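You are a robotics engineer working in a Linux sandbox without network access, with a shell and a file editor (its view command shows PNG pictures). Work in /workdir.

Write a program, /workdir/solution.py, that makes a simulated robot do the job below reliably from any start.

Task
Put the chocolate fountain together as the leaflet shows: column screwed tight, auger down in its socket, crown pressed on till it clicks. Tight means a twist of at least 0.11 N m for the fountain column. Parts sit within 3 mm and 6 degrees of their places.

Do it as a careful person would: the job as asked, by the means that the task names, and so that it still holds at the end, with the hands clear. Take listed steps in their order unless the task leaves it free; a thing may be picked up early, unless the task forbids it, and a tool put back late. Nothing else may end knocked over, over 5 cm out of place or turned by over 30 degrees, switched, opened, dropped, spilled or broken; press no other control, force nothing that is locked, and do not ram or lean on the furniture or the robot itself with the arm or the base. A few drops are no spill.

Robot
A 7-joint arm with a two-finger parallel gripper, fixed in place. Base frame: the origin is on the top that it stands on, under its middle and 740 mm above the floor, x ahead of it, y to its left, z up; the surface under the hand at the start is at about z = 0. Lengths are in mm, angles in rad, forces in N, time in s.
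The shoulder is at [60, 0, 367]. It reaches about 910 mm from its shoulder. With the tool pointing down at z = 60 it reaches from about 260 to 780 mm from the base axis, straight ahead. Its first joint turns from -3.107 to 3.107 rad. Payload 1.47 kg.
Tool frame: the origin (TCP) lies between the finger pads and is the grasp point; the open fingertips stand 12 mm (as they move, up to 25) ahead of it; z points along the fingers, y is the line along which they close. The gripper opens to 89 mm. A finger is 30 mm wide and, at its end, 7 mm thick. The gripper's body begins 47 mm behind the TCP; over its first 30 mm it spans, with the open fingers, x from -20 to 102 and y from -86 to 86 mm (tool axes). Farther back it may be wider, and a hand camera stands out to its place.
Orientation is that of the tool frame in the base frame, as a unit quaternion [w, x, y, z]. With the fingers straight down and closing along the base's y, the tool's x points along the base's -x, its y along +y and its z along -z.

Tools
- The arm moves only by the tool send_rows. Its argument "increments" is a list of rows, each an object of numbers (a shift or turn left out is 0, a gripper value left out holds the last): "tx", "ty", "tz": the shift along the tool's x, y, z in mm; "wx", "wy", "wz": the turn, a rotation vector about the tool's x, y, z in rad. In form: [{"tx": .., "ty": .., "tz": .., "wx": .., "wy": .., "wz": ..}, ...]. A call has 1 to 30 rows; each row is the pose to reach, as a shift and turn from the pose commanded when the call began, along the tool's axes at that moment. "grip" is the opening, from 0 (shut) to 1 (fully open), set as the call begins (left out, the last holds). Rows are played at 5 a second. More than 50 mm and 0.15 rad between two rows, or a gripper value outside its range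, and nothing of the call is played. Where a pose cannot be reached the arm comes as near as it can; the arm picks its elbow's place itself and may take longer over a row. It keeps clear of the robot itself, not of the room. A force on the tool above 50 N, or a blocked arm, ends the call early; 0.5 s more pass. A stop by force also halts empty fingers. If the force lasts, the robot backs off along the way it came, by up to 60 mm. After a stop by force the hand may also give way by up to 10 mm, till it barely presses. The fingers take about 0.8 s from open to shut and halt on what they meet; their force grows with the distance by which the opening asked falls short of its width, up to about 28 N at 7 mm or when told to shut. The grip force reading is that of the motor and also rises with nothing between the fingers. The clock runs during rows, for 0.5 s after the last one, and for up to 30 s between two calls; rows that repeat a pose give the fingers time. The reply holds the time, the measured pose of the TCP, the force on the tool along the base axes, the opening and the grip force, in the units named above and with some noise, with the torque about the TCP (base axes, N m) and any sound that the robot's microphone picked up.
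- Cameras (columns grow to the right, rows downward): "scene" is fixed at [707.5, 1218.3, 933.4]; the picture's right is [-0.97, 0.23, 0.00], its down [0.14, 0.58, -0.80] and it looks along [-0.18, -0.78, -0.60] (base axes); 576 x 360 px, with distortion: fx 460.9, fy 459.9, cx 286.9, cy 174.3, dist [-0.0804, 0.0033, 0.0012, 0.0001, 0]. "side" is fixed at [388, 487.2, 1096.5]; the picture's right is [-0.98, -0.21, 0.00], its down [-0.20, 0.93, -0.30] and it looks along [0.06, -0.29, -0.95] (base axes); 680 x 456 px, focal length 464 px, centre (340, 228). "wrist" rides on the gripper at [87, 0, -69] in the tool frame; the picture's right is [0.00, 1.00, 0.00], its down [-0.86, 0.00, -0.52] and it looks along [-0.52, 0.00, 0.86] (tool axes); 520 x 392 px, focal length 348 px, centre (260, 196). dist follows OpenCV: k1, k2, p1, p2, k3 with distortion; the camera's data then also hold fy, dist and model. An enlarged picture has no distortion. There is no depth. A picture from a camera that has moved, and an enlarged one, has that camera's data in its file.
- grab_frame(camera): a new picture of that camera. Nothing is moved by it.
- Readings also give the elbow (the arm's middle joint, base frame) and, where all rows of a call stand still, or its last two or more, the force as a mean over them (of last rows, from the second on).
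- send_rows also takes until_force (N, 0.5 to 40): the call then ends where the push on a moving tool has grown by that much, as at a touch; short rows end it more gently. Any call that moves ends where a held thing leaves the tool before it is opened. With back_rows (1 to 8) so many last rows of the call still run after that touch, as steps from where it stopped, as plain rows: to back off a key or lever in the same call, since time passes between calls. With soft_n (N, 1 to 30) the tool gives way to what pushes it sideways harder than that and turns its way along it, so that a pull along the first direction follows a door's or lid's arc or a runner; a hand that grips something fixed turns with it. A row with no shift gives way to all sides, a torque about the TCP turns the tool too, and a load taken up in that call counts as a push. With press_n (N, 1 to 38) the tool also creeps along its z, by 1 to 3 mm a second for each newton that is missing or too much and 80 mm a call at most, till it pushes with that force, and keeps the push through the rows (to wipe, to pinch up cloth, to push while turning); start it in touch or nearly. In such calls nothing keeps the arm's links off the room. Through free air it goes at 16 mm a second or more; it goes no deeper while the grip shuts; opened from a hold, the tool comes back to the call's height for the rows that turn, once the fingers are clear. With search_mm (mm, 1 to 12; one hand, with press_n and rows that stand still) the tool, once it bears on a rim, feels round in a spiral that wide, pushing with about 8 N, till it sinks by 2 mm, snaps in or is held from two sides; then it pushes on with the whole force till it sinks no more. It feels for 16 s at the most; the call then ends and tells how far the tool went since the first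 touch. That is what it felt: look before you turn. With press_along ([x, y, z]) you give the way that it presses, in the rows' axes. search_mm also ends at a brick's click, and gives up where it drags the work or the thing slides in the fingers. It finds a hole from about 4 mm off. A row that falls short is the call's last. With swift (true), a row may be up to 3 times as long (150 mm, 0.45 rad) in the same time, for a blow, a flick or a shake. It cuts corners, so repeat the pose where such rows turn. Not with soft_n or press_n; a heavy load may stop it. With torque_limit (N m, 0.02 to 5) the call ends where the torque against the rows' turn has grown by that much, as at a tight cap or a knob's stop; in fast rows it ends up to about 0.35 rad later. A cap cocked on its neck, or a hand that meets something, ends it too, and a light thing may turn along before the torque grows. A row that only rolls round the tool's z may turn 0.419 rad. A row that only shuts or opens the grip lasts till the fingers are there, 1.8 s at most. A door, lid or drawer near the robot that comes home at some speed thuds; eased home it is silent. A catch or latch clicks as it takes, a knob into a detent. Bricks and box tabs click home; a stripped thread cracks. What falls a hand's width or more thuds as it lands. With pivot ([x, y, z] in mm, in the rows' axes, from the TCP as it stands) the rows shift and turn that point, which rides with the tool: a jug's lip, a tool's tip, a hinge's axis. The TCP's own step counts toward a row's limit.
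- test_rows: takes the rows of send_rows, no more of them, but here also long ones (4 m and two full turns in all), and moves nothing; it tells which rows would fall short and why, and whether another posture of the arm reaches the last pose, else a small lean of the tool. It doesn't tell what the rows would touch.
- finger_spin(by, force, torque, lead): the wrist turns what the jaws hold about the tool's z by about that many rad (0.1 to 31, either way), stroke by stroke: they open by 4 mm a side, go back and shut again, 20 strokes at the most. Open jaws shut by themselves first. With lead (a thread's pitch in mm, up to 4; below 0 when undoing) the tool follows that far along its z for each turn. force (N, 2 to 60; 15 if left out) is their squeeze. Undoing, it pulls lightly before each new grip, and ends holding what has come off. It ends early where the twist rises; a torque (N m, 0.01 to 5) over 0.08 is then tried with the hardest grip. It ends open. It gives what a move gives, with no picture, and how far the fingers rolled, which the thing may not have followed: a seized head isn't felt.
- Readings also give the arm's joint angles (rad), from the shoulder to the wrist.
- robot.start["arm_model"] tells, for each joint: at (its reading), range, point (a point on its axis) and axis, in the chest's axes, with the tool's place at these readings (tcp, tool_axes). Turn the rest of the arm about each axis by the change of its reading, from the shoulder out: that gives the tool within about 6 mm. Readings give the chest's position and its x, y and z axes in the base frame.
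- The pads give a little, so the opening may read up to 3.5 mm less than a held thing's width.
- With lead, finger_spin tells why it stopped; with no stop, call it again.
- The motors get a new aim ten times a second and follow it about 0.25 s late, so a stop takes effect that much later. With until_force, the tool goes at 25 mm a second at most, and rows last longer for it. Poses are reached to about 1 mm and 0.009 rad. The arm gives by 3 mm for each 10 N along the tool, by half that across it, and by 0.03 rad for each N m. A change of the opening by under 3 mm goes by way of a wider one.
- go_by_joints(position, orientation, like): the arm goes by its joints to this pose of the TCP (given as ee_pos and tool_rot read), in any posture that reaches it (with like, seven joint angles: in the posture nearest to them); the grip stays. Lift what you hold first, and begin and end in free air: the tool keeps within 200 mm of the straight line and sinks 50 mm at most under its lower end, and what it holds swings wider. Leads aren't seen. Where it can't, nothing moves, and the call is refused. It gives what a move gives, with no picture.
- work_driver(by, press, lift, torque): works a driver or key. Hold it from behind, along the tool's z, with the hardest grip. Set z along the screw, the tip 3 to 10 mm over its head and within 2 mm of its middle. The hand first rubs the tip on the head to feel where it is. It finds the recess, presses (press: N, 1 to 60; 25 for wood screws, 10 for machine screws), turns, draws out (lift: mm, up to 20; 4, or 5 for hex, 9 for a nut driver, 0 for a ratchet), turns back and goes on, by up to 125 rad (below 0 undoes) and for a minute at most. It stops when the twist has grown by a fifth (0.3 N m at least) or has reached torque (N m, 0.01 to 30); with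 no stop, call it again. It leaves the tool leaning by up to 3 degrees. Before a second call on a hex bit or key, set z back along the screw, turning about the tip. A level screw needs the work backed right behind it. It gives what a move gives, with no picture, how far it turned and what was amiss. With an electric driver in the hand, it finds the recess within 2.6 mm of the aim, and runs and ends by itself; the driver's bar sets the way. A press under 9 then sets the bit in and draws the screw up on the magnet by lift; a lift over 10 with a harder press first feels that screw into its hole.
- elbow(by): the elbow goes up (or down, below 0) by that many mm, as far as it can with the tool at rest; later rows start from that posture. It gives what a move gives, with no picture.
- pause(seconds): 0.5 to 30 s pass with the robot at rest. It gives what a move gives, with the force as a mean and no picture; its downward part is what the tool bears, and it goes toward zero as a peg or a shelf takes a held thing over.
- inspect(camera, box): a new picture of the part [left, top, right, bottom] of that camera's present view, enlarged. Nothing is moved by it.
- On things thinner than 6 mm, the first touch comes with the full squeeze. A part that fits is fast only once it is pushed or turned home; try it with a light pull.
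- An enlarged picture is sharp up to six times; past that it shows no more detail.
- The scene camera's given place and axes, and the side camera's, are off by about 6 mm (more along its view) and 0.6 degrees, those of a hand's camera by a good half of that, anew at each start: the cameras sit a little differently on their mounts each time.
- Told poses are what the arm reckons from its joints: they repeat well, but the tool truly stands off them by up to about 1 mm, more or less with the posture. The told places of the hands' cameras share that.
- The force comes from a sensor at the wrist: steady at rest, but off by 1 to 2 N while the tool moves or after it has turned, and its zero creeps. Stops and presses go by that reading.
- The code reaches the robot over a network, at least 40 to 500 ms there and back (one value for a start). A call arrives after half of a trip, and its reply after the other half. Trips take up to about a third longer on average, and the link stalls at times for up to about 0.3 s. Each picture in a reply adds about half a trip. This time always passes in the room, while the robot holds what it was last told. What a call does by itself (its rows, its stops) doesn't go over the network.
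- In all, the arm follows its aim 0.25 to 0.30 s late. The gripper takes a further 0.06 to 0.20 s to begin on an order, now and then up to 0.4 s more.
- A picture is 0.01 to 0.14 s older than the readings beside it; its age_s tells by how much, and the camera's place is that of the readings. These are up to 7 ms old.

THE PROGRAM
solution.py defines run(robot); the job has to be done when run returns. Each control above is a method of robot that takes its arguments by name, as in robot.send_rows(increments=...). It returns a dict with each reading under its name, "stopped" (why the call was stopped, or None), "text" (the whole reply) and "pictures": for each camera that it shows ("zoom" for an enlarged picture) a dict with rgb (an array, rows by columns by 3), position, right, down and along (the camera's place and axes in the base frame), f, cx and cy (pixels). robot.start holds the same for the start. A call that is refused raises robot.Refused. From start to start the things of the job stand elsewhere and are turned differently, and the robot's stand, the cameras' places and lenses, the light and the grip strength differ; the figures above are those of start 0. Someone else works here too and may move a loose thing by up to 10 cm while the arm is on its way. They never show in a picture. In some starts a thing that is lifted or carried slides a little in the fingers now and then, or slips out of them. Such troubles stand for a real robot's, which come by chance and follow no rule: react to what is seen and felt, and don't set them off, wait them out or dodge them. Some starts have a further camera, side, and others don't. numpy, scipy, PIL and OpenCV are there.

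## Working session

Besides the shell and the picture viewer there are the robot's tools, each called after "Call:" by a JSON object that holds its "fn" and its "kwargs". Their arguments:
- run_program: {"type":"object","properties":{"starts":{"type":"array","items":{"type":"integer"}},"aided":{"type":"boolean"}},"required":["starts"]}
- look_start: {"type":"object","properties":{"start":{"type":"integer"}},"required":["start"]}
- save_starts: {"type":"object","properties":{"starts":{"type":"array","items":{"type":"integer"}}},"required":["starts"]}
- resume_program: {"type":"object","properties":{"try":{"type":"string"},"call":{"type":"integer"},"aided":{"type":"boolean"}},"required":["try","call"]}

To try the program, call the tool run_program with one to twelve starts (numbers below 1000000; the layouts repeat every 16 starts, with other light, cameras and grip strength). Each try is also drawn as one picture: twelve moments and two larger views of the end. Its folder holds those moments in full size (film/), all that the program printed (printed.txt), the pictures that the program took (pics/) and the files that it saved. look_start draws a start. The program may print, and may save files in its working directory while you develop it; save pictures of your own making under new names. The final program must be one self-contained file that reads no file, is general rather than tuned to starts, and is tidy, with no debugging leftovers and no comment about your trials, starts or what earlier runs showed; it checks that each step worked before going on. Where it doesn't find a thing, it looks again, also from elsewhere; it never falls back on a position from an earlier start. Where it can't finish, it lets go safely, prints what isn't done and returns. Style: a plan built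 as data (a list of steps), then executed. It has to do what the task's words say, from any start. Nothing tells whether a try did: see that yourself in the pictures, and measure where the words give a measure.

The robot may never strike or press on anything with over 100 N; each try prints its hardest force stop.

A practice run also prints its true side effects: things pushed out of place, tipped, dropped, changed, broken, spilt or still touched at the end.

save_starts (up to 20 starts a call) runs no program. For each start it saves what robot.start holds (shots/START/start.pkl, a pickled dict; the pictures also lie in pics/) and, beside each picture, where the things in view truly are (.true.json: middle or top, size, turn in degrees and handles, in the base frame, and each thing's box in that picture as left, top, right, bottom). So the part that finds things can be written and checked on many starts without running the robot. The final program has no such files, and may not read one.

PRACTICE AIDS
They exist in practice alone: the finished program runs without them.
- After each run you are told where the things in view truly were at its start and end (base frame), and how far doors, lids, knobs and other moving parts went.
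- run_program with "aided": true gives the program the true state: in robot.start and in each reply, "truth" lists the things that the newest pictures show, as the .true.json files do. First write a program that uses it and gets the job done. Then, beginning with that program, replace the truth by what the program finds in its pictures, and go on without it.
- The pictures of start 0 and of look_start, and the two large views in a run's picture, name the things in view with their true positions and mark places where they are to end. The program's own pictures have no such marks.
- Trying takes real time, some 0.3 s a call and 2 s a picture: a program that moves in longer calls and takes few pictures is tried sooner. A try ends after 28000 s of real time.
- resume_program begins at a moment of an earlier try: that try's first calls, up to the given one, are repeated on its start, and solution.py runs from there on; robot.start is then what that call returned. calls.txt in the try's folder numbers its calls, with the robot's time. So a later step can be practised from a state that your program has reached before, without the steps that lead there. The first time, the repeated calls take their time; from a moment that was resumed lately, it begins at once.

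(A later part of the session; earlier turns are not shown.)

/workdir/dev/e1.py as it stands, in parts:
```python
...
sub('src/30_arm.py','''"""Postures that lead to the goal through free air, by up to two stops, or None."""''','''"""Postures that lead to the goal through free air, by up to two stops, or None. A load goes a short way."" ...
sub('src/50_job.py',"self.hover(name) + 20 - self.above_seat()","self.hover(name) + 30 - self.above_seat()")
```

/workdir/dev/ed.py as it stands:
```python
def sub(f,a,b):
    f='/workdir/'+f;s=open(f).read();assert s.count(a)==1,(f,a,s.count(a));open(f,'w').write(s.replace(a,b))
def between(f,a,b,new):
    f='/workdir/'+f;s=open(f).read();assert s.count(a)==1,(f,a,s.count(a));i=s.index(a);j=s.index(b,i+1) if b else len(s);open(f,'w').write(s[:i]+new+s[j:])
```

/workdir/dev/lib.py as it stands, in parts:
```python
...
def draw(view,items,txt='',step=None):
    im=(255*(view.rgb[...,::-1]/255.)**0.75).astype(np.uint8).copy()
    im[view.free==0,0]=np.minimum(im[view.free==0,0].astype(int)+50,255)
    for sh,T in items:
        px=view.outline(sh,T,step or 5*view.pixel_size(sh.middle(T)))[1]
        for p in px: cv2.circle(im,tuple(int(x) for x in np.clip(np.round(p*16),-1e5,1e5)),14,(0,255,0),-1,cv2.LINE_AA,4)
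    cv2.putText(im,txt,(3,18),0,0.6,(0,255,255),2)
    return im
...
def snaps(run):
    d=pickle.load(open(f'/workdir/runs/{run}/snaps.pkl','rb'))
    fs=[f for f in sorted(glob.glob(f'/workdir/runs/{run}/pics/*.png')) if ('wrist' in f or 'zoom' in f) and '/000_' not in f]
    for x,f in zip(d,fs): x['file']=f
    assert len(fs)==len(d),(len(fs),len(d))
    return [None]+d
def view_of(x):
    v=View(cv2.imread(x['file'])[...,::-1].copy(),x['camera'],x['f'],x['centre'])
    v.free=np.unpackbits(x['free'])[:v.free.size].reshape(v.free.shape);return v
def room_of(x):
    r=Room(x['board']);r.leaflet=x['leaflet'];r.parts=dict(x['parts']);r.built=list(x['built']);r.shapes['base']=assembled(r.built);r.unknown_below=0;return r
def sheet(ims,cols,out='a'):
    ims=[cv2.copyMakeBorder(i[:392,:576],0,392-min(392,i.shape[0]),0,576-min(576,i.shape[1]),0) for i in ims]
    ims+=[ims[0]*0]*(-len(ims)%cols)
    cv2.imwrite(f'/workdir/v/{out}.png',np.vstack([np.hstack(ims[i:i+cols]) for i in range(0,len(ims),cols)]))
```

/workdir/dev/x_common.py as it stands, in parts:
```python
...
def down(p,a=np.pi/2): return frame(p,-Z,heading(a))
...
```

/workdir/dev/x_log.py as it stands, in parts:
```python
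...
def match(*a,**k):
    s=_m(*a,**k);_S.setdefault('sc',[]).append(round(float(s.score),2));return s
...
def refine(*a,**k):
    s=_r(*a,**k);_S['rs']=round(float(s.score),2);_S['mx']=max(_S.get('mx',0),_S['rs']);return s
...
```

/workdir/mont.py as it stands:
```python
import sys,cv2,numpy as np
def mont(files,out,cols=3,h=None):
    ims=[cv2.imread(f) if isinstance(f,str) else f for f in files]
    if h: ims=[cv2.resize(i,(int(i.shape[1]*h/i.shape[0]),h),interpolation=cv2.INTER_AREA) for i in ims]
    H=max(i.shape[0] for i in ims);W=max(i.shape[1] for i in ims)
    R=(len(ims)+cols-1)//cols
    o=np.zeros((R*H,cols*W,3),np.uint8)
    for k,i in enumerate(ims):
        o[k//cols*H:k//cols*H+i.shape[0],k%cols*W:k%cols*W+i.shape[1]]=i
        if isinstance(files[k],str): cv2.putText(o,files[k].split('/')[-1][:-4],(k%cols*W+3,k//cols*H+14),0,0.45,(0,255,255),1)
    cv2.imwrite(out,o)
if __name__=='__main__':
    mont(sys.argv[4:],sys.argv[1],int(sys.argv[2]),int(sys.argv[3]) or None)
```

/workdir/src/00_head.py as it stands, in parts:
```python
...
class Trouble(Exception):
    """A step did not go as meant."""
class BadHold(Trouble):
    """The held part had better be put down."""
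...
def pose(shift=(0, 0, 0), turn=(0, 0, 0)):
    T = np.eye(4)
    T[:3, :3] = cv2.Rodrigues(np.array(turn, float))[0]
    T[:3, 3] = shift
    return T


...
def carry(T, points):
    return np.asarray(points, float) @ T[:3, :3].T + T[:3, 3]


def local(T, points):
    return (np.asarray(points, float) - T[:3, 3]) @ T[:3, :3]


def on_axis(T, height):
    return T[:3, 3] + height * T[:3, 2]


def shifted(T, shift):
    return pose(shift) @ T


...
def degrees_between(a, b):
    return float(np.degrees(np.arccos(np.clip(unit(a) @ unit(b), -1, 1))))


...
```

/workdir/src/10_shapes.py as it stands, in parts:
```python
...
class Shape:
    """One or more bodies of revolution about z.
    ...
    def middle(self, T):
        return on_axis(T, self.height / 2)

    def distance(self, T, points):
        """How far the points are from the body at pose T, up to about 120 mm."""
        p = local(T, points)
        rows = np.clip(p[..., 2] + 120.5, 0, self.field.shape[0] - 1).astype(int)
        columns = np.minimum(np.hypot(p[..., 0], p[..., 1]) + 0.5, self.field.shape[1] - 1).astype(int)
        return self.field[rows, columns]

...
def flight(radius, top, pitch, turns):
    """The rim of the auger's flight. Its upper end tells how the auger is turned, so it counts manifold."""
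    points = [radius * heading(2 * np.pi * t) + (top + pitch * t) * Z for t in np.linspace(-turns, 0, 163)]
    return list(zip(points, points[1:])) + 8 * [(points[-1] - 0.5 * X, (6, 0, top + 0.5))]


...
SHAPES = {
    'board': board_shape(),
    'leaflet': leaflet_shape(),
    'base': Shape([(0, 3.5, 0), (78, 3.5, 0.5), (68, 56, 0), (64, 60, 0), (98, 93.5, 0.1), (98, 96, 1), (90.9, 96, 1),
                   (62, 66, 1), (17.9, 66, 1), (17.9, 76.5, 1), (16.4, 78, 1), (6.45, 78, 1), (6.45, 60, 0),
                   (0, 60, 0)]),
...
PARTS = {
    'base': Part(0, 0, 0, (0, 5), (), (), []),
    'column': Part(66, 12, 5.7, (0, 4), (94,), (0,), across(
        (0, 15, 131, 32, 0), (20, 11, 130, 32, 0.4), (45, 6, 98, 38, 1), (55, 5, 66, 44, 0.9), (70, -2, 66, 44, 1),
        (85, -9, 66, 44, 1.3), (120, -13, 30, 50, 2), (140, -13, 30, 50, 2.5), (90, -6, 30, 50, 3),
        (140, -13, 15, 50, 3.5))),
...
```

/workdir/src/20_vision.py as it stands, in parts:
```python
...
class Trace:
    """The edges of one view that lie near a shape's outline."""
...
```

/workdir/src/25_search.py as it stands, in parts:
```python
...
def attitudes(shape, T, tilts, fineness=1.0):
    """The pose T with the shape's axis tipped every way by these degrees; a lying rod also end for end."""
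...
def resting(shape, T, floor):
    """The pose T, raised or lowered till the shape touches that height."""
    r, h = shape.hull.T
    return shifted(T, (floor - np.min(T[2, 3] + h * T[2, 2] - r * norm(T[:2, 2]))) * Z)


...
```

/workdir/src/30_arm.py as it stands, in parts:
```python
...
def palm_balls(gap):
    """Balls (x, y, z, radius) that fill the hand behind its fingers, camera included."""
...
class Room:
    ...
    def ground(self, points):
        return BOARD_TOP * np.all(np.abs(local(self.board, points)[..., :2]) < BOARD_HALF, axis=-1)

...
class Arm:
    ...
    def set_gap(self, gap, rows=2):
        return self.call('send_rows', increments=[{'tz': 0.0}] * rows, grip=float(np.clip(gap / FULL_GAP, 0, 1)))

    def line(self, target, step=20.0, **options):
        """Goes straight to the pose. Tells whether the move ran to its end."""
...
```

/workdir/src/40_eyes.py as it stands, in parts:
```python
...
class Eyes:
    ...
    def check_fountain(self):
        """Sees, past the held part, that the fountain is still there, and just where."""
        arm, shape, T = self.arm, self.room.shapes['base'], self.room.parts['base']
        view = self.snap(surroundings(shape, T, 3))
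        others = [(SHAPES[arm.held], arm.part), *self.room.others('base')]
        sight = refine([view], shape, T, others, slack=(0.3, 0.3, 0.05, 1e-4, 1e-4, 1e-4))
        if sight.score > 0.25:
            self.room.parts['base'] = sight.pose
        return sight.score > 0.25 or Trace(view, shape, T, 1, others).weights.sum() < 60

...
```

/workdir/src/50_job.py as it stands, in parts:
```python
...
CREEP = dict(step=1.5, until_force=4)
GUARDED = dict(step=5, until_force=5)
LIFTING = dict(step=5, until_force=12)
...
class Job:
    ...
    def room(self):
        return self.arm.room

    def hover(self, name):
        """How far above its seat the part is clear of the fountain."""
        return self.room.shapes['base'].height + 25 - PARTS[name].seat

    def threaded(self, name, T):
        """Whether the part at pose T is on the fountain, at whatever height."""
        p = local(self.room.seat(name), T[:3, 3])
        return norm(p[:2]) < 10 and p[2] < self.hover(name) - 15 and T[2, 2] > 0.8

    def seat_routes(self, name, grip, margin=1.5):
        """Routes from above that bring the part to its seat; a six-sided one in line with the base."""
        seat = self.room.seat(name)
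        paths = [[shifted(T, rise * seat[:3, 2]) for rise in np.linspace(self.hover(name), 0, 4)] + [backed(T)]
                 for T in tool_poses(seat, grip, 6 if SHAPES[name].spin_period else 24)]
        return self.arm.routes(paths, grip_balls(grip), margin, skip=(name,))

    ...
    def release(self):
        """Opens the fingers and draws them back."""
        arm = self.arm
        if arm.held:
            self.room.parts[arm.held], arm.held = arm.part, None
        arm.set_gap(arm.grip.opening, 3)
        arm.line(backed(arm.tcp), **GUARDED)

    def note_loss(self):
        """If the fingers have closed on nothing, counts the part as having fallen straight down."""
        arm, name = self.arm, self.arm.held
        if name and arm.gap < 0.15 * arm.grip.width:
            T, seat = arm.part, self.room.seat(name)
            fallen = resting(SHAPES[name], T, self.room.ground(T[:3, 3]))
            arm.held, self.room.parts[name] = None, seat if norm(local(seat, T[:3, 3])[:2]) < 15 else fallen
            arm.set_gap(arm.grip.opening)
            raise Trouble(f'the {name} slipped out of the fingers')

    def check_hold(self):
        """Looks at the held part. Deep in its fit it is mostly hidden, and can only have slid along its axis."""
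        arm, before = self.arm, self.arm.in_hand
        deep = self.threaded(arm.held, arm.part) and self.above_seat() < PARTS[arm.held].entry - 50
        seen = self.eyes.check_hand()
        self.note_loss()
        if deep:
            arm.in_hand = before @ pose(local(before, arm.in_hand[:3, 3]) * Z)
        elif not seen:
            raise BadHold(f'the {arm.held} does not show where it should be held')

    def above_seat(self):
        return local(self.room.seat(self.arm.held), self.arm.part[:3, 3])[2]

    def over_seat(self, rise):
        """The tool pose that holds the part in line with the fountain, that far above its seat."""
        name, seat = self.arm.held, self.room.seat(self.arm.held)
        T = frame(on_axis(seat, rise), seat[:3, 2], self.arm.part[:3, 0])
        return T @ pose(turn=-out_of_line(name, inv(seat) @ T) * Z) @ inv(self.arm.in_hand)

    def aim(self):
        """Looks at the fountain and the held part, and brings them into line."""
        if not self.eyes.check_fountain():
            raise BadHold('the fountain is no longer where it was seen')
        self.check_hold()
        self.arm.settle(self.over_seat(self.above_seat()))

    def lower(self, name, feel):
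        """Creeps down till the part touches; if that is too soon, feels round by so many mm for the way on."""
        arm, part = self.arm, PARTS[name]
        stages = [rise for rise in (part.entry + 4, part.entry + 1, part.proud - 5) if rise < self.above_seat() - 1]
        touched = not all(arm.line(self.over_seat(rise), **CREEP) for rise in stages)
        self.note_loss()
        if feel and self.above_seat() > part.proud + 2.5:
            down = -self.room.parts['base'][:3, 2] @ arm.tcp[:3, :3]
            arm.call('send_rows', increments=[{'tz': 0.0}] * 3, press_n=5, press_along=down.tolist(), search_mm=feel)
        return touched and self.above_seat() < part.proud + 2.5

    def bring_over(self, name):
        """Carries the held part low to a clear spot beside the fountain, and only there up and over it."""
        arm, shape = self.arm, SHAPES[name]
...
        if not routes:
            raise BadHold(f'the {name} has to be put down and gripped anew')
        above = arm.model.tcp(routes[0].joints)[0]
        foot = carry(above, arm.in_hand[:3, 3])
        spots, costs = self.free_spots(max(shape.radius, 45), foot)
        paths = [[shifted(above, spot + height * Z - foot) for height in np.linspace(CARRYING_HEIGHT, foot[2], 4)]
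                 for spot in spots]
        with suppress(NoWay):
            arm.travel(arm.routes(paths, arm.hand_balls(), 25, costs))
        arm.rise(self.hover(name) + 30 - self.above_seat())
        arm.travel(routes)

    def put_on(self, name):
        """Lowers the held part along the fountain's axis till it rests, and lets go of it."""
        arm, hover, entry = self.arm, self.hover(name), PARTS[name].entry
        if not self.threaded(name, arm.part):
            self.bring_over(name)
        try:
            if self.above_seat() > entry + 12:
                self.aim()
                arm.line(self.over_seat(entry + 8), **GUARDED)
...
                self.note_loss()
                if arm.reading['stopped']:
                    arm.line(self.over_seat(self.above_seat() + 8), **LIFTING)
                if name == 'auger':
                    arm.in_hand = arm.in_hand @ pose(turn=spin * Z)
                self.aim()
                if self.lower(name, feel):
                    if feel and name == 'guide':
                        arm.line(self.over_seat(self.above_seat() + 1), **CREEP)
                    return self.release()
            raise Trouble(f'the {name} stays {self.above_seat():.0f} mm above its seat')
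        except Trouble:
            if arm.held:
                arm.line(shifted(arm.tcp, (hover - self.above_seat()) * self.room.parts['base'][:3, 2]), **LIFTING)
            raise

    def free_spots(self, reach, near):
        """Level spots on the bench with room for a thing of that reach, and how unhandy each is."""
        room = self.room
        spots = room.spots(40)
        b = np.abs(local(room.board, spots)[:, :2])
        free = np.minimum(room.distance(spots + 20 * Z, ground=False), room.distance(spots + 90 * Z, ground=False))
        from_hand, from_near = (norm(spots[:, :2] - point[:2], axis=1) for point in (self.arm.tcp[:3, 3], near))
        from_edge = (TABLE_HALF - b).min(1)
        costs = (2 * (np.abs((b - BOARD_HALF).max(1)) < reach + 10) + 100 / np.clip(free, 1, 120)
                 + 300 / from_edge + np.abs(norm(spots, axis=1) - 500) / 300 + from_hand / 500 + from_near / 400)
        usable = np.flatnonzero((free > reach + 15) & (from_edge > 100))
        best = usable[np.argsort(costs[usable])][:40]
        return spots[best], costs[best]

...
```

View /workdir/v/a.png

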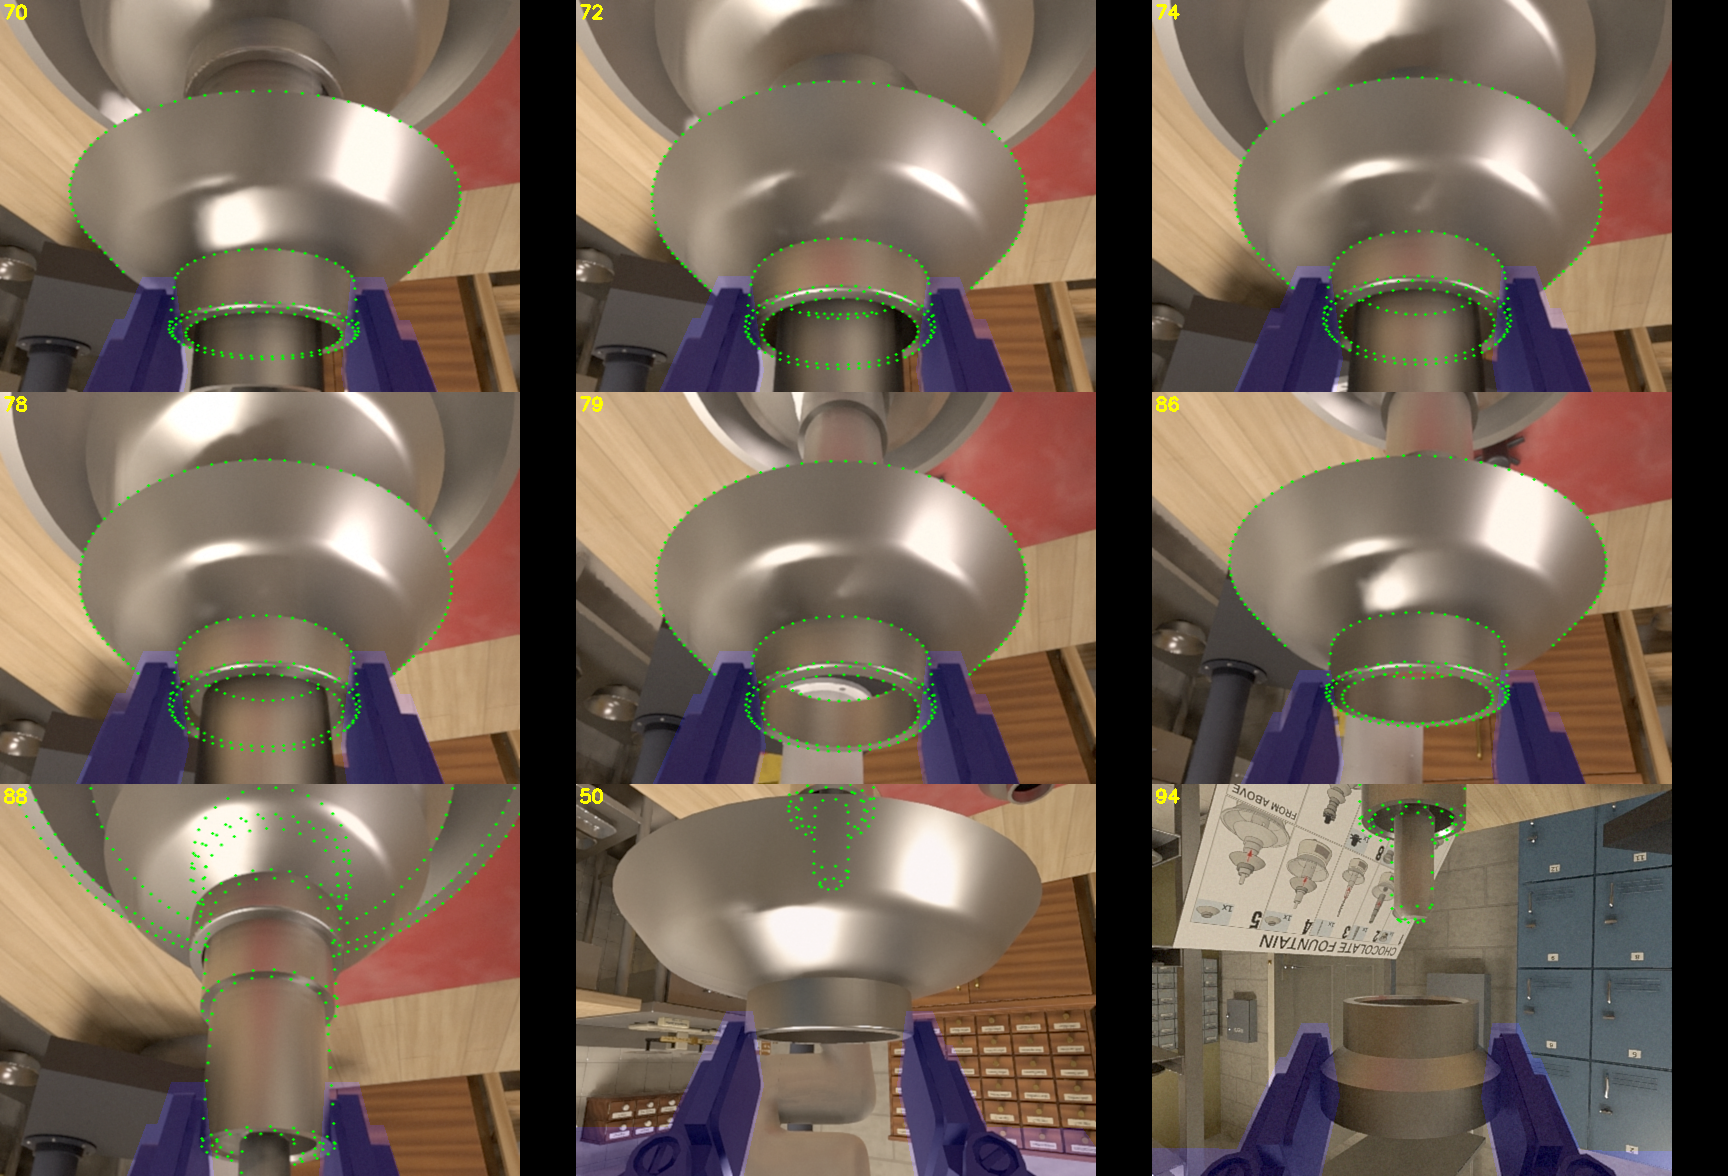

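```bash
cd /workdir/runs; grep "lower ('[lmscg].*False" 0[23][0-9]_*/log.txt | cut -c1-100; grep -h "lower ('medium" 0[23]*/log.txt | wc -l;  grep -h "picked medium" 0[23]*/log.txt | cut -c32-41 | sort | uniq -c; cd ../dev; cat > t15.py <<'EOF'
from fake import *
S=snaps('030_start150')
for n,z in ((70,222.4),(72,222.4),(74,221.5),(76,221.5),(78,221.5)):
    x=S[n];r=room_of(x);T=x['tcp'].copy();o=[]
    for zz in (z+10,z,z-10,z-21):
        T[2,3]=zz;b=palm_balls(x['gap']);d=r.shapes['base'].distance(r.parts['base'],carry(T,b[:,:3]))-b[:,3];o.append((d.min().round(),b[d.argmin()]))
    T[2,3]=z
    print(n,degrees_between(T[:3,2],-Z),T[:2,2],local(T,on_axis(r.parts['base'],260)),o)
EOF
python3 t15.py; sed -n 318,331p ../runs/030_start150/calls.txt | cut -c1-200
```

```text
025_start1/log.txt: 148.1  lower ('column', 0) False 11.5
025_start1/log.txt: 608.0  lower ('crown', 0) False 10.6
026_start106/log.txt: 516.2  lower ('medium tier', 0) False 14.8
026_start106/log.txt: 533.9  lower ('medium tier', 3) False 14.4
026_start106/log.txt: 551.2  lower ('medium tier', 3) False 14.7
026_start106/log.txt: 568.8  lower ('medium tier', 5) False 14.7
026_start106/log.txt: 605.7  lower ('medium tier', 0) False 31.1
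026_start106/log.txt: 627.5  lower ('medium tier', 3) False 14.5
026_start106/log.txt: 644.5  lower ('medium tier', 3) False 14.6
028_start101/log.txt: 652.9  lower ('small tier', 0) False 38.4
028_start102/log.txt: 822.5  lower ('small tier', 0) False 38.2
028_start102/log.txt: 921.0  lower ('crown', 0) False 11.7
028_start119/log.txt: 149.4  lower ('column', 0) False 10.7
029_start137/log.txt: 140.3  lower ('column', 0) False 11.0
029_start137/log.txt: 614.9  lower ('small tier', 0) False 7.9
029_start138/log.txt: 672.3  lower ('crown', 0) False 11.6
030_start130/log.txt: 145.4  lower ('column', 0) False 9.5
030_start130/log.txt: 429.8  lower ('large tier', 0) False 15.5
030_start150/log.txt: 683.6  lower ('medium tier', 0) False 21.0
030_start150/log.txt: 702.1  lower ('medium tier', 3) False 18.8
030_start150/log.txt: 733.0  lower ('medium tier', 3) False 20.2
030_start150/log.txt: 759.4  lower ('medium tier', 3) False 20.2
030_start150/log.txt: 774.4  lower ('medium tier', 5) False 19.9
030_start152/log.txt: 656.5  lower ('crown', 0) False 10.9
40
      1  lean -30 
      2  lean -42 
     35  lean 30 g
      1  lean 42 g
70 30.12298313920138 [-0.44 -0.25] [-26.33  -1.09 -39.98] [(np.float64(14.0), array([-10.,   6., -60.,  14.])), (np.float64(9.0), array([-10.,   6., -60.,  14.])), (np.float64(5.0), array([-10.,   6., -60.,  14.])), (np.float64(5.0), array([-10.,   6., -60.,  14.]))]
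72 30.12298313920138 [-0.44 -0.25] [-28.59   0.35 -38.63] [(np.float64(16.0), array([-10.,   6., -60.,  14.])), (np.float64(11.0), array([-10.,   6., -60.,  14.])), (np.float64(7.0), array([-10.,   6., -60.,  14.])), (np.float64(6.0), array([-10.,   6., -60.,  14.]))]
74 21.45174535540029 [-0.31 -0.19] [-19.05   0.56 -44.75] [(np.float64(10.0), array([-10.,   6., -60.,  14.])), (np.float64(2.0), array([-10.,   6., -60.,  14.])), (np.float64(-4.0), array([-10.,   6., -60.,  14.])), (np.float64(-5.0), array([-10.,   6., -60.,  14.]))]
76 19.35555595248246 [-0.29 -0.17] [-18.38   0.26 -45.05] [(np.float64(9.0), array([-10.,   6., -60.,  14.])), (np.float64(1.0), array([-10.,   6., -60.,  14.])), (np.float64(-5.0), array([-10.,   6., -60.,  14.])), (np.float64(-6.0), array([-10.,   6., -60.,  14.]))]
78 18.805681156482027 [-0.28 -0.16] [-17.85   1.22 -45.22] [(np.float64(9.0), array([-10.,   6., -60.,  14.])), (np.float64(0.0), array([-10.,   6., -60.,  14.])), (np.float64(-5.0), array([-10.,   6., -60.,  14.])), (np.float64(-7.0), array([-10.,   6., -60.,  14.]))]
318 679.0 s send_rows
319 680.5 s send_rows
320 683.6 s send_rows
321 684.9 s send_rows
322 686.4 s pause
323 686.8 s inspect
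324 688.4 s pause
325 688.7 s inspect
326 691.0 s send_rows
327 692.1 s send_rows
328 693.2 s send_rows
329 695.9 s send_rows
330 702.1 s send_rows
331 703.4 s send_rows
```

```bash
cd /workdir/dev; cat > t20.py <<'EOF'
from lib import *
import re
rows=[]
for run in sorted(glob.glob('../runs/029_*')+glob.glob('../runs/030_*')):
    run=run.split('/')[-1];L=open(f'../runs/{run}/log.txt').read();S=snaps(run)
    for n in map(int,re.findall(r'fount#(\d+)',L)):
        if run=='030_start150' and n>86 or run=='029_start132' and n<80: continue
        x=S[n];v=view_of(x);r=room_of(x);sh,T=r.shapes['base'],r.parts['base']
        others=[(SHAPES[x['held']],x['tcp']@x['in_hand']),*r.others('base')];sl=(0.3,0.3,0.05,1e-4,1e-4,1e-4)
        a=refine([v],sh,T,others,slack=sl);b=refine([v],sh,T,others,slack=sl,blur=2.5);T2=shifted(T,(25,20,0));c=refine([v],sh,T2,others,slack=sl)
        rows.append((Trace(v,sh,T,1,others).weights.sum(),a.score,b.score,c.score,norm(a.pose[:3,3]-T[:3,3]),norm(b.pose[:3,3]-T[:3,3]),Trace(v,sh,T2,1,others).weights.sum()))
rows=np.array(rows);print(len(rows));print(rows[np.argsort(rows[:,1])[:16]]);print(np.percentile(rows,[5,25,50,75,95,100],axis=0))
EOF
python3 t20.py
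```

```text
194
[[  0.     0.     0.     0.     0.     0.     0.  ]
 [  0.     0.     0.     0.     0.     0.     0.  ]
 [  3.     0.04   0.04   0.     0.09   0.09   0.  ]
 [ 64.     0.13   0.13   0.03   0.44   0.44  45.  ]
 [133.     0.22   0.22   0.05   0.57   0.58 136.4 ]
 [ 83.2    0.28   0.29   0.05   0.08   0.07 113.7 ]
 [274.     0.37   0.37   0.01   1.06   1.05 324.5 ]
 [259.     0.38   0.38   0.01   0.44   0.44 315.  ]
 [ 34.     0.38   0.37   0.18   0.18   0.17  21.  ]
 [484.7    0.39   0.39   0.04   0.32   0.33 419.2 ]
 [212.2    0.39   0.39   0.06   1.25   1.24 140.  ]
 [469.7    0.4    0.4    0.04   0.19   0.2  426.7 ]
 [411.     0.41   0.41   0.06   0.19   0.18 328.3 ]
 [272.6    0.42   0.41   0.05   0.87   0.85 281.8 ]
 [422.5    0.42   0.42   0.03   0.43   0.43 367.7 ]
 [273.2    0.43   0.43   0.05   0.31   0.3  273.5 ]]
[[ 80.62   0.39   0.39   0.01   0.08   0.08  49.15]
 [227.68   0.5    0.5    0.03   0.21   0.21 208.12]
 [423.35   0.56   0.55   0.04   0.38   0.37 399.6 ]
 [567.03   0.63   0.63   0.05   0.59   0.58 559.15]
 [681.12   0.78   0.78   0.08   1.15   1.14 677.77]
 [716.1    0.88   0.88   0.18   1.89   1.88 742.  ]]
```

```bash
cd /workdir/dev; cat > e.py <<'EOF'
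from ed import *
sub('src/40_eyes.py',"return sight.score > 0.25 or Trace(view, shape, T, 1, others).weights.sum() < 60","return sight.score > 0.12 or Trace(view, shape, T, 1, others).weights.sum() < 100")
between('src/50_job.py','    def note_loss','    def check_hold','''    def note_loss(self):
        """If the fingers have closed on nothing, or on the fountain, counts the part as having fallen straight down."""
        arm, name = self.arm, self.arm.held
        if not name:
            return
        T, seat = arm.part, self.room.seat(name)
        over_fountain = norm(local(seat, T[:3, 3])[:2]) < 15
        if arm.gap < 0.15 * arm.grip.width or (over_fountain and name != 'column' and arm.gap < arm.grip.width - 5.5):
            fallen = resting(SHAPES[name], T, self.room.ground(T[:3, 3]))
            arm.held, self.room.parts[name] = None, seat if over_fountain else fallen
            arm.set_gap(arm.grip.opening)
            raise Trouble(f'the {name} slipped out of the fingers')

''')
sub('src/50_job.py','''    def aim(self):''','''    def onward_routes(self):
        """The routes to the seat for the part just as it is held."""
        return self.seat_routes(self.arm.held, self.arm.grip._replace(tool=inv(self.arm.in_hand)), -0.5)

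    def aim(self):''')
sub('src/50_job.py',"routes = self.seat_routes(name, arm.grip._replace(tool=inv(arm.in_hand)), -0.5)","routes = self.onward_routes()")
between('src/50_job.py','    def put_on','    def free_spots','''    def thread(self, name):
        """Lowers the held part along the fountain's axis till it rests; a loose tier may slide down the last bit."""
        arm, entry = self.arm, PARTS[name].entry
        if self.above_seat() > entry + 12:
            self.aim()
            if not self.onward_routes():
                raise BadHold(f'the {name} has shifted too far in the fingers')
            arm.line(self.over_seat(entry + 8), **GUARDED)
        for spin, feel in ((0, 0), (0, 3), (0.52, 3), (-0.26, 3), (-0.52, 5)):
            self.note_loss()
            if arm.reading['stopped']:
                arm.line(self.over_seat(self.above_seat() + 8), **LIFTING)
            if name == 'auger':
                arm.in_hand = arm.in_hand @ pose(turn=spin * Z)
            self.aim()
            if (feel and 'tier' in name and not self.onward_routes()) or self.lower(name, feel):
                return
        raise Trouble(f'the {name} stays {self.above_seat():.0f} mm above its seat')

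    def put_on(self, name):
        arm = self.arm
        if not self.threaded(name, arm.part):
            self.bring_over(name)
        try:
            self.thread(name)
        except Trouble:
            self.note_loss()
            up = (self.hover(name) - self.above_seat()) * self.room.parts['base'][:3, 2]
            if not arm.line(shifted(arm.tcp, up), **LIFTING) and self.threaded(name, arm.part):
                self.release()
            raise
        self.release()

''')
EOF
python3 e.py;  sed -n '/picked auger/,/put on the large/p' ../runs/030_start157/log.txt | grep -v fount | sed 's/send_rows//;s/None \[\]//' | cut -c1-170 | head -50
```

```text
 355.5  picked auger None lean 0 gap 12.0
 357.2  hand#39 True 0.57 d [ 0.1 -0.6 16.3] [ 0.2 -0.  -0.1] y-1.7 gap 12.0
 364.7   call 151  stopped in row 1: the held thing left the tool  [546.3, -211.6, 285.1] F [0.6, -0.1, 0.7] M [0.01, 0.08, 0.0] gap 0.0 
 375.4  plate#40 [445.  -85.6   6.2] ax[-0.1  6. ] t6.0 yaw0
 381.6  spot#41 auger 0.09 [ 539.7 -194.5  110.1] ax[-0.5  7.1] t7.1 yaw143 d [-7.  29.   0.1]
 386.5  search auger (0, 3) 1 [(0.13, array([ 626., -226.,  111.])), (0.11, array([ 635., -256.,  110.]))] 2s
 386.5  search auger (90,) 1 [(0.42, array([ 607., -179.,   17.])), (0.41, array([ 608., -179.,   18.]))] 5s
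 398.9  spot#43 auger 0.49 [ 610.2 -181.4   24.9] ax[-9.5 56.4] t87.2 yaw-3 d [ 2.8 -2.   7.4]
 411.2  flight#45 0.44 [ 626.8 -279.8   20. ] ax[-9.5 56.4] t87.2 yaw-3
 420.5  spot#46 auger 0.50 [ 611.  -180.6   24.1] ax[-12.7  55.8] t92.4 yaw16 d [ 0.9  0.7 -0.8]
 431.9   call 181  stopped in row 14: TOUCH  [600.2, -73.8, 44.7] F [0.1, -0.1, 1.4] M [-0.01, -0.01, 0.0] gap 29.9 
 434.3 !! pick the fingers met something on their way to the auger
 443.0  plate#47 [445.  -85.6   6.2] ax[-0.1  6. ] t6.0 yaw-1
 448.3  spot#48 auger 0.43 [ 607.2 -179.9   23.4] ax[-9.8 56.4] t92.2 yaw12 d [-3.9  0.7 -0.7]
 458.7  flight#50 0.55 [ 624.2 -278.4   27.2] ax[-9.8 56.4] t92.2 yaw13
 466.8  spot#51 auger 0.54 [ 608.6 -180.2   21.2] ax[-11.1  56.2] t90.2 yaw11 d [ 1.4 -0.3 -2.2]
 476.8  spot#52 auger 0.63 [ 608.8 -181.2   21.5] ax[-10.9  56.2] t89.6 yaw11 d [ 0.2 -1.   0.3]
 487.4  picked auger None lean 90 gap 22.3
 489.0  hand#53 True 0.42 d [-0.  -0.1 -0.2] [-0.1  0.1  0. ] y0.0 gap 22.3
 509.8   call 215  stopped in row 11: TOUCH  [626.4, -20.1, 28.5] F [-0.1, -0.1, 0.7] M [0.04, -0.01, 0.0] gap 22.1 
 515.9  set_down auger [625.8  46.6  11.8] ax[-0.5 57.3] t89.7 yaw-0
 522.9  spot#54 base 0.73 [444.  -80.2  53.9] ax[0.  5.9] t5.9 yaw-1 d [-0.9  0.4 -0. ]
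 528.4  plate#55 [444.  -85.1   6.2] ax[0.  5.9] t5.9 yaw0
 533.5  spot#56 auger 0.46 [620.4  47.7  11.6] ax[-0.8 57.3] t90.6 yaw2 d [-5.4  1.  -0.3]
 546.1  flight#58 0.55 [621.8 -52.3  12.6] ax[-0.8 57.3] t90.6 yaw6
 556.1  spot#59 auger 0.45 [619.8  48.2  14.1] ax[-0.3 57.3] t87.8 yaw-5 d [-0.7  0.5  2.5]
 569.2  spot#60 auger 0.54 [620.1  46.2  14.1] ax[-1.1 57.3] t91.5 yaw57 d [ 0.3 -2.   0. ]
 579.9  picked auger None lean 80 gap 12.4
 581.6  hand#61 True 0.56 d [-2.6  1.1  5.8] [ 1.9 -1.2  0.3] y1.0 gap 12.4
 597.4  hand#63 True 0.55 d [ 0.  -0.1  0.1] [ 1.1 -0.1  0.1] y0.9 gap 12.4
 609.5  hand#65 True 0.48 d [0.  0.5 0. ] [-0.1 -0.   0.2] y1.3 gap 12.4
 644.1   call 275  stopped in row 26: TOUCH  [456.9, -77.6, 260.9] F [-0.5, 0.0, 0.5] M [0.04, 0.08, -0.02] gap 12.4 
 644.1  lower ('auger', 0) True 0.6
 667.8  measure#69 auger True [0.74, 0.77, 0.54, 0.55] 0.55 [ 0.2  0.8 -0.1] ax[-0.2  0.5] t0.5 yaw-62 base [444.6 -85.6   6. ] ax[-0.   5.9] t5.9 yaw0
 667.8 == put on the large tier call 288
```

```bash
cd /workdir/dev; cat > e.py <<'EOF'
from ed import *
sub('src/50_job.py',"""search_mm=feel)
""","""search_mm=feel)
            if name == 'guide':
                arm.line(self.over_seat(self.above_seat() + 0.5), **CREEP)
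""")
sub('src/50_job.py',"            if arm.reading['stopped']:\n","            if feel or arm.reading['stopped']:\n")
EOF
python3 e.py; cat > t15.py <<'EOF'
from lib import *
ims=[];A=SHAPES['auger']
B=Shape([(0, 0, 0), (5, 0, 0.3), (5, 18, 0), (11.4, 18, 1), (11.4, 26, 1), (4.5, 26, 0.1), (4.5, 167.5, 0), (6.25, 169.5, 1), (6.25, 196.5, 1), (4, 200, 1), (0, 200, 0)],fins=flight(11.4, 166.5, 20, 6.75), fin_thickness=-0.4, spin_period=2 * np.pi,envelope=[(0, 0), (5, 0), (5, 18), (11.4, 18), (11.4, 166), (6, 169), (6, 200), (0, 200)])
for run,ns in (('030_start157',(43,46,48,51,52,56,59,60)),('029_start129',(43,45,47)),('029_start130',(43,46)),('028_start124',(69,70,71))):
  S=snaps(run)
  for n in ns:
    x=S[n];v=view_of(x);r=room_of(x);T=S[n+1]['parts'].get('auger');T=x['parts']['auger'] if T is None else T;o=f'{run[9:]} {n}'
    for sh in (A,B):
        s=match(v,sh,attitudes(sh,T,(0,4)),8,r.others('auger'),keep=6,slack=(30,30,1,.5,.5,.5))
        o+=f' | {s.score:.2f} head {on_axis(s.pose,185).round(1)} mid {sh.middle(s.pose).round(1)}'
        if (run[-3:],n) in (('157',46),('157',60),('129',45)): ims.append(draw(v,[(sh,s.pose)],str(n),3))
    print(o)
sheet(ims[::2]+ims[1::2],3)
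EOF
python3 t15.py
```

```text
157 43 | 0.45 head [596.9 -97.7  30.6] mid [ 609.1 -181.5   23.5] | 0.48 head [596.4 -96.5  30. ] mid [ 609.5 -180.3   24.4]
157 46 | 0.53 head [591.9 -97.9  19.9] mid [ 610.6 -180.8   22.8] | 0.55 head [592.2 -97.8  20.5] mid [ 609.8 -180.9   22.7]
157 48 | 0.45 head [593.2 -95.9  19.1] mid [ 607.5 -179.6   22.5] | 0.45 head [593.3 -95.8  19. ] mid [ 607.6 -179.5   22.4]
157 51 | 0.57 head [591.7 -95.6  19.7] mid [ 608.2 -179.    19.5] | 0.51 head [591.8 -96.2  19. ] mid [ 608.3 -179.6   19.4]
157 52 | 0.63 head [591.9 -95.1  20.5] mid [ 608.1 -178.5   19.9] | 0.51 head [591.8 -95.4  19.7] mid [ 608.1 -178.8   19.6]
157 56 | 0.47 head [618.9 133.2   9.7] mid [620.   48.2  10.3] | 0.51 head [618.5 132.5   8.7] mid [619.9  47.5  10.3]
157 59 | 0.49 head [618.3 133.4   8.4] mid [619.7  48.6  13.6] | 0.55 head [618.7 131.9  10.7] mid [619.8  47.   13.5]
157 60 | 0.54 head [618.5 131.1  11.9] mid [620.1  46.2  14.1] | 0.55 head [618.5 131.2  11.7] mid [619.6  46.2  13.5]
129 43 | 0.51 head [472.  120.9  12.3] mid [510.9  45.4  10.3] | 0.50 head [471.8 120.8  11.9] mid [510.9  45.3  10.1]
129 45 | 0.46 head [476.  111.6   9.2] mid [515.9  36.6   9. ] | 0.52 head [476.  111.7  10. ] mid [515.8  36.6   9. ]
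129 47 | 0.41 head [468.2 121.9   6.5] mid [508.6  47.1   8. ] | 0.46 head [469.1 120.7   6.8] mid [509.6  45.9   8.3]
130 43 | 0.49 head [ 261.  -172.2    3.2] mid [259.5 -87.7  12.4] | 0.50 head [ 261.1 -172.3    3.4] mid [259.6 -87.8  12.5]
130 46 | 0.49 head [ 264.4 -172.3    5.2] mid [261.  -87.5  11.2] | 0.50 head [ 264.4 -172.6    5.9] mid [261.2 -87.8  11.4]
124 69 | 0.53 head [614.7 135.9   8.4] mid [583.1  57.    8.3] | 0.53 head [614.7 135.8   8. ] mid [583.1  56.9   8.1]
124 70 | 0.65 head [613.9 138.    7.9] mid [582.4  59.1   9.6] | 0.63 head [613.9 138.    7.8] mid [582.4  59.1   9.4]
124 71 | 0.64 head [614.9 139.8   7.5] mid [583.3  60.9  10.5] | 0.60 head [614.5 138.7   8.6] mid [582.8  59.9   9.8]
```

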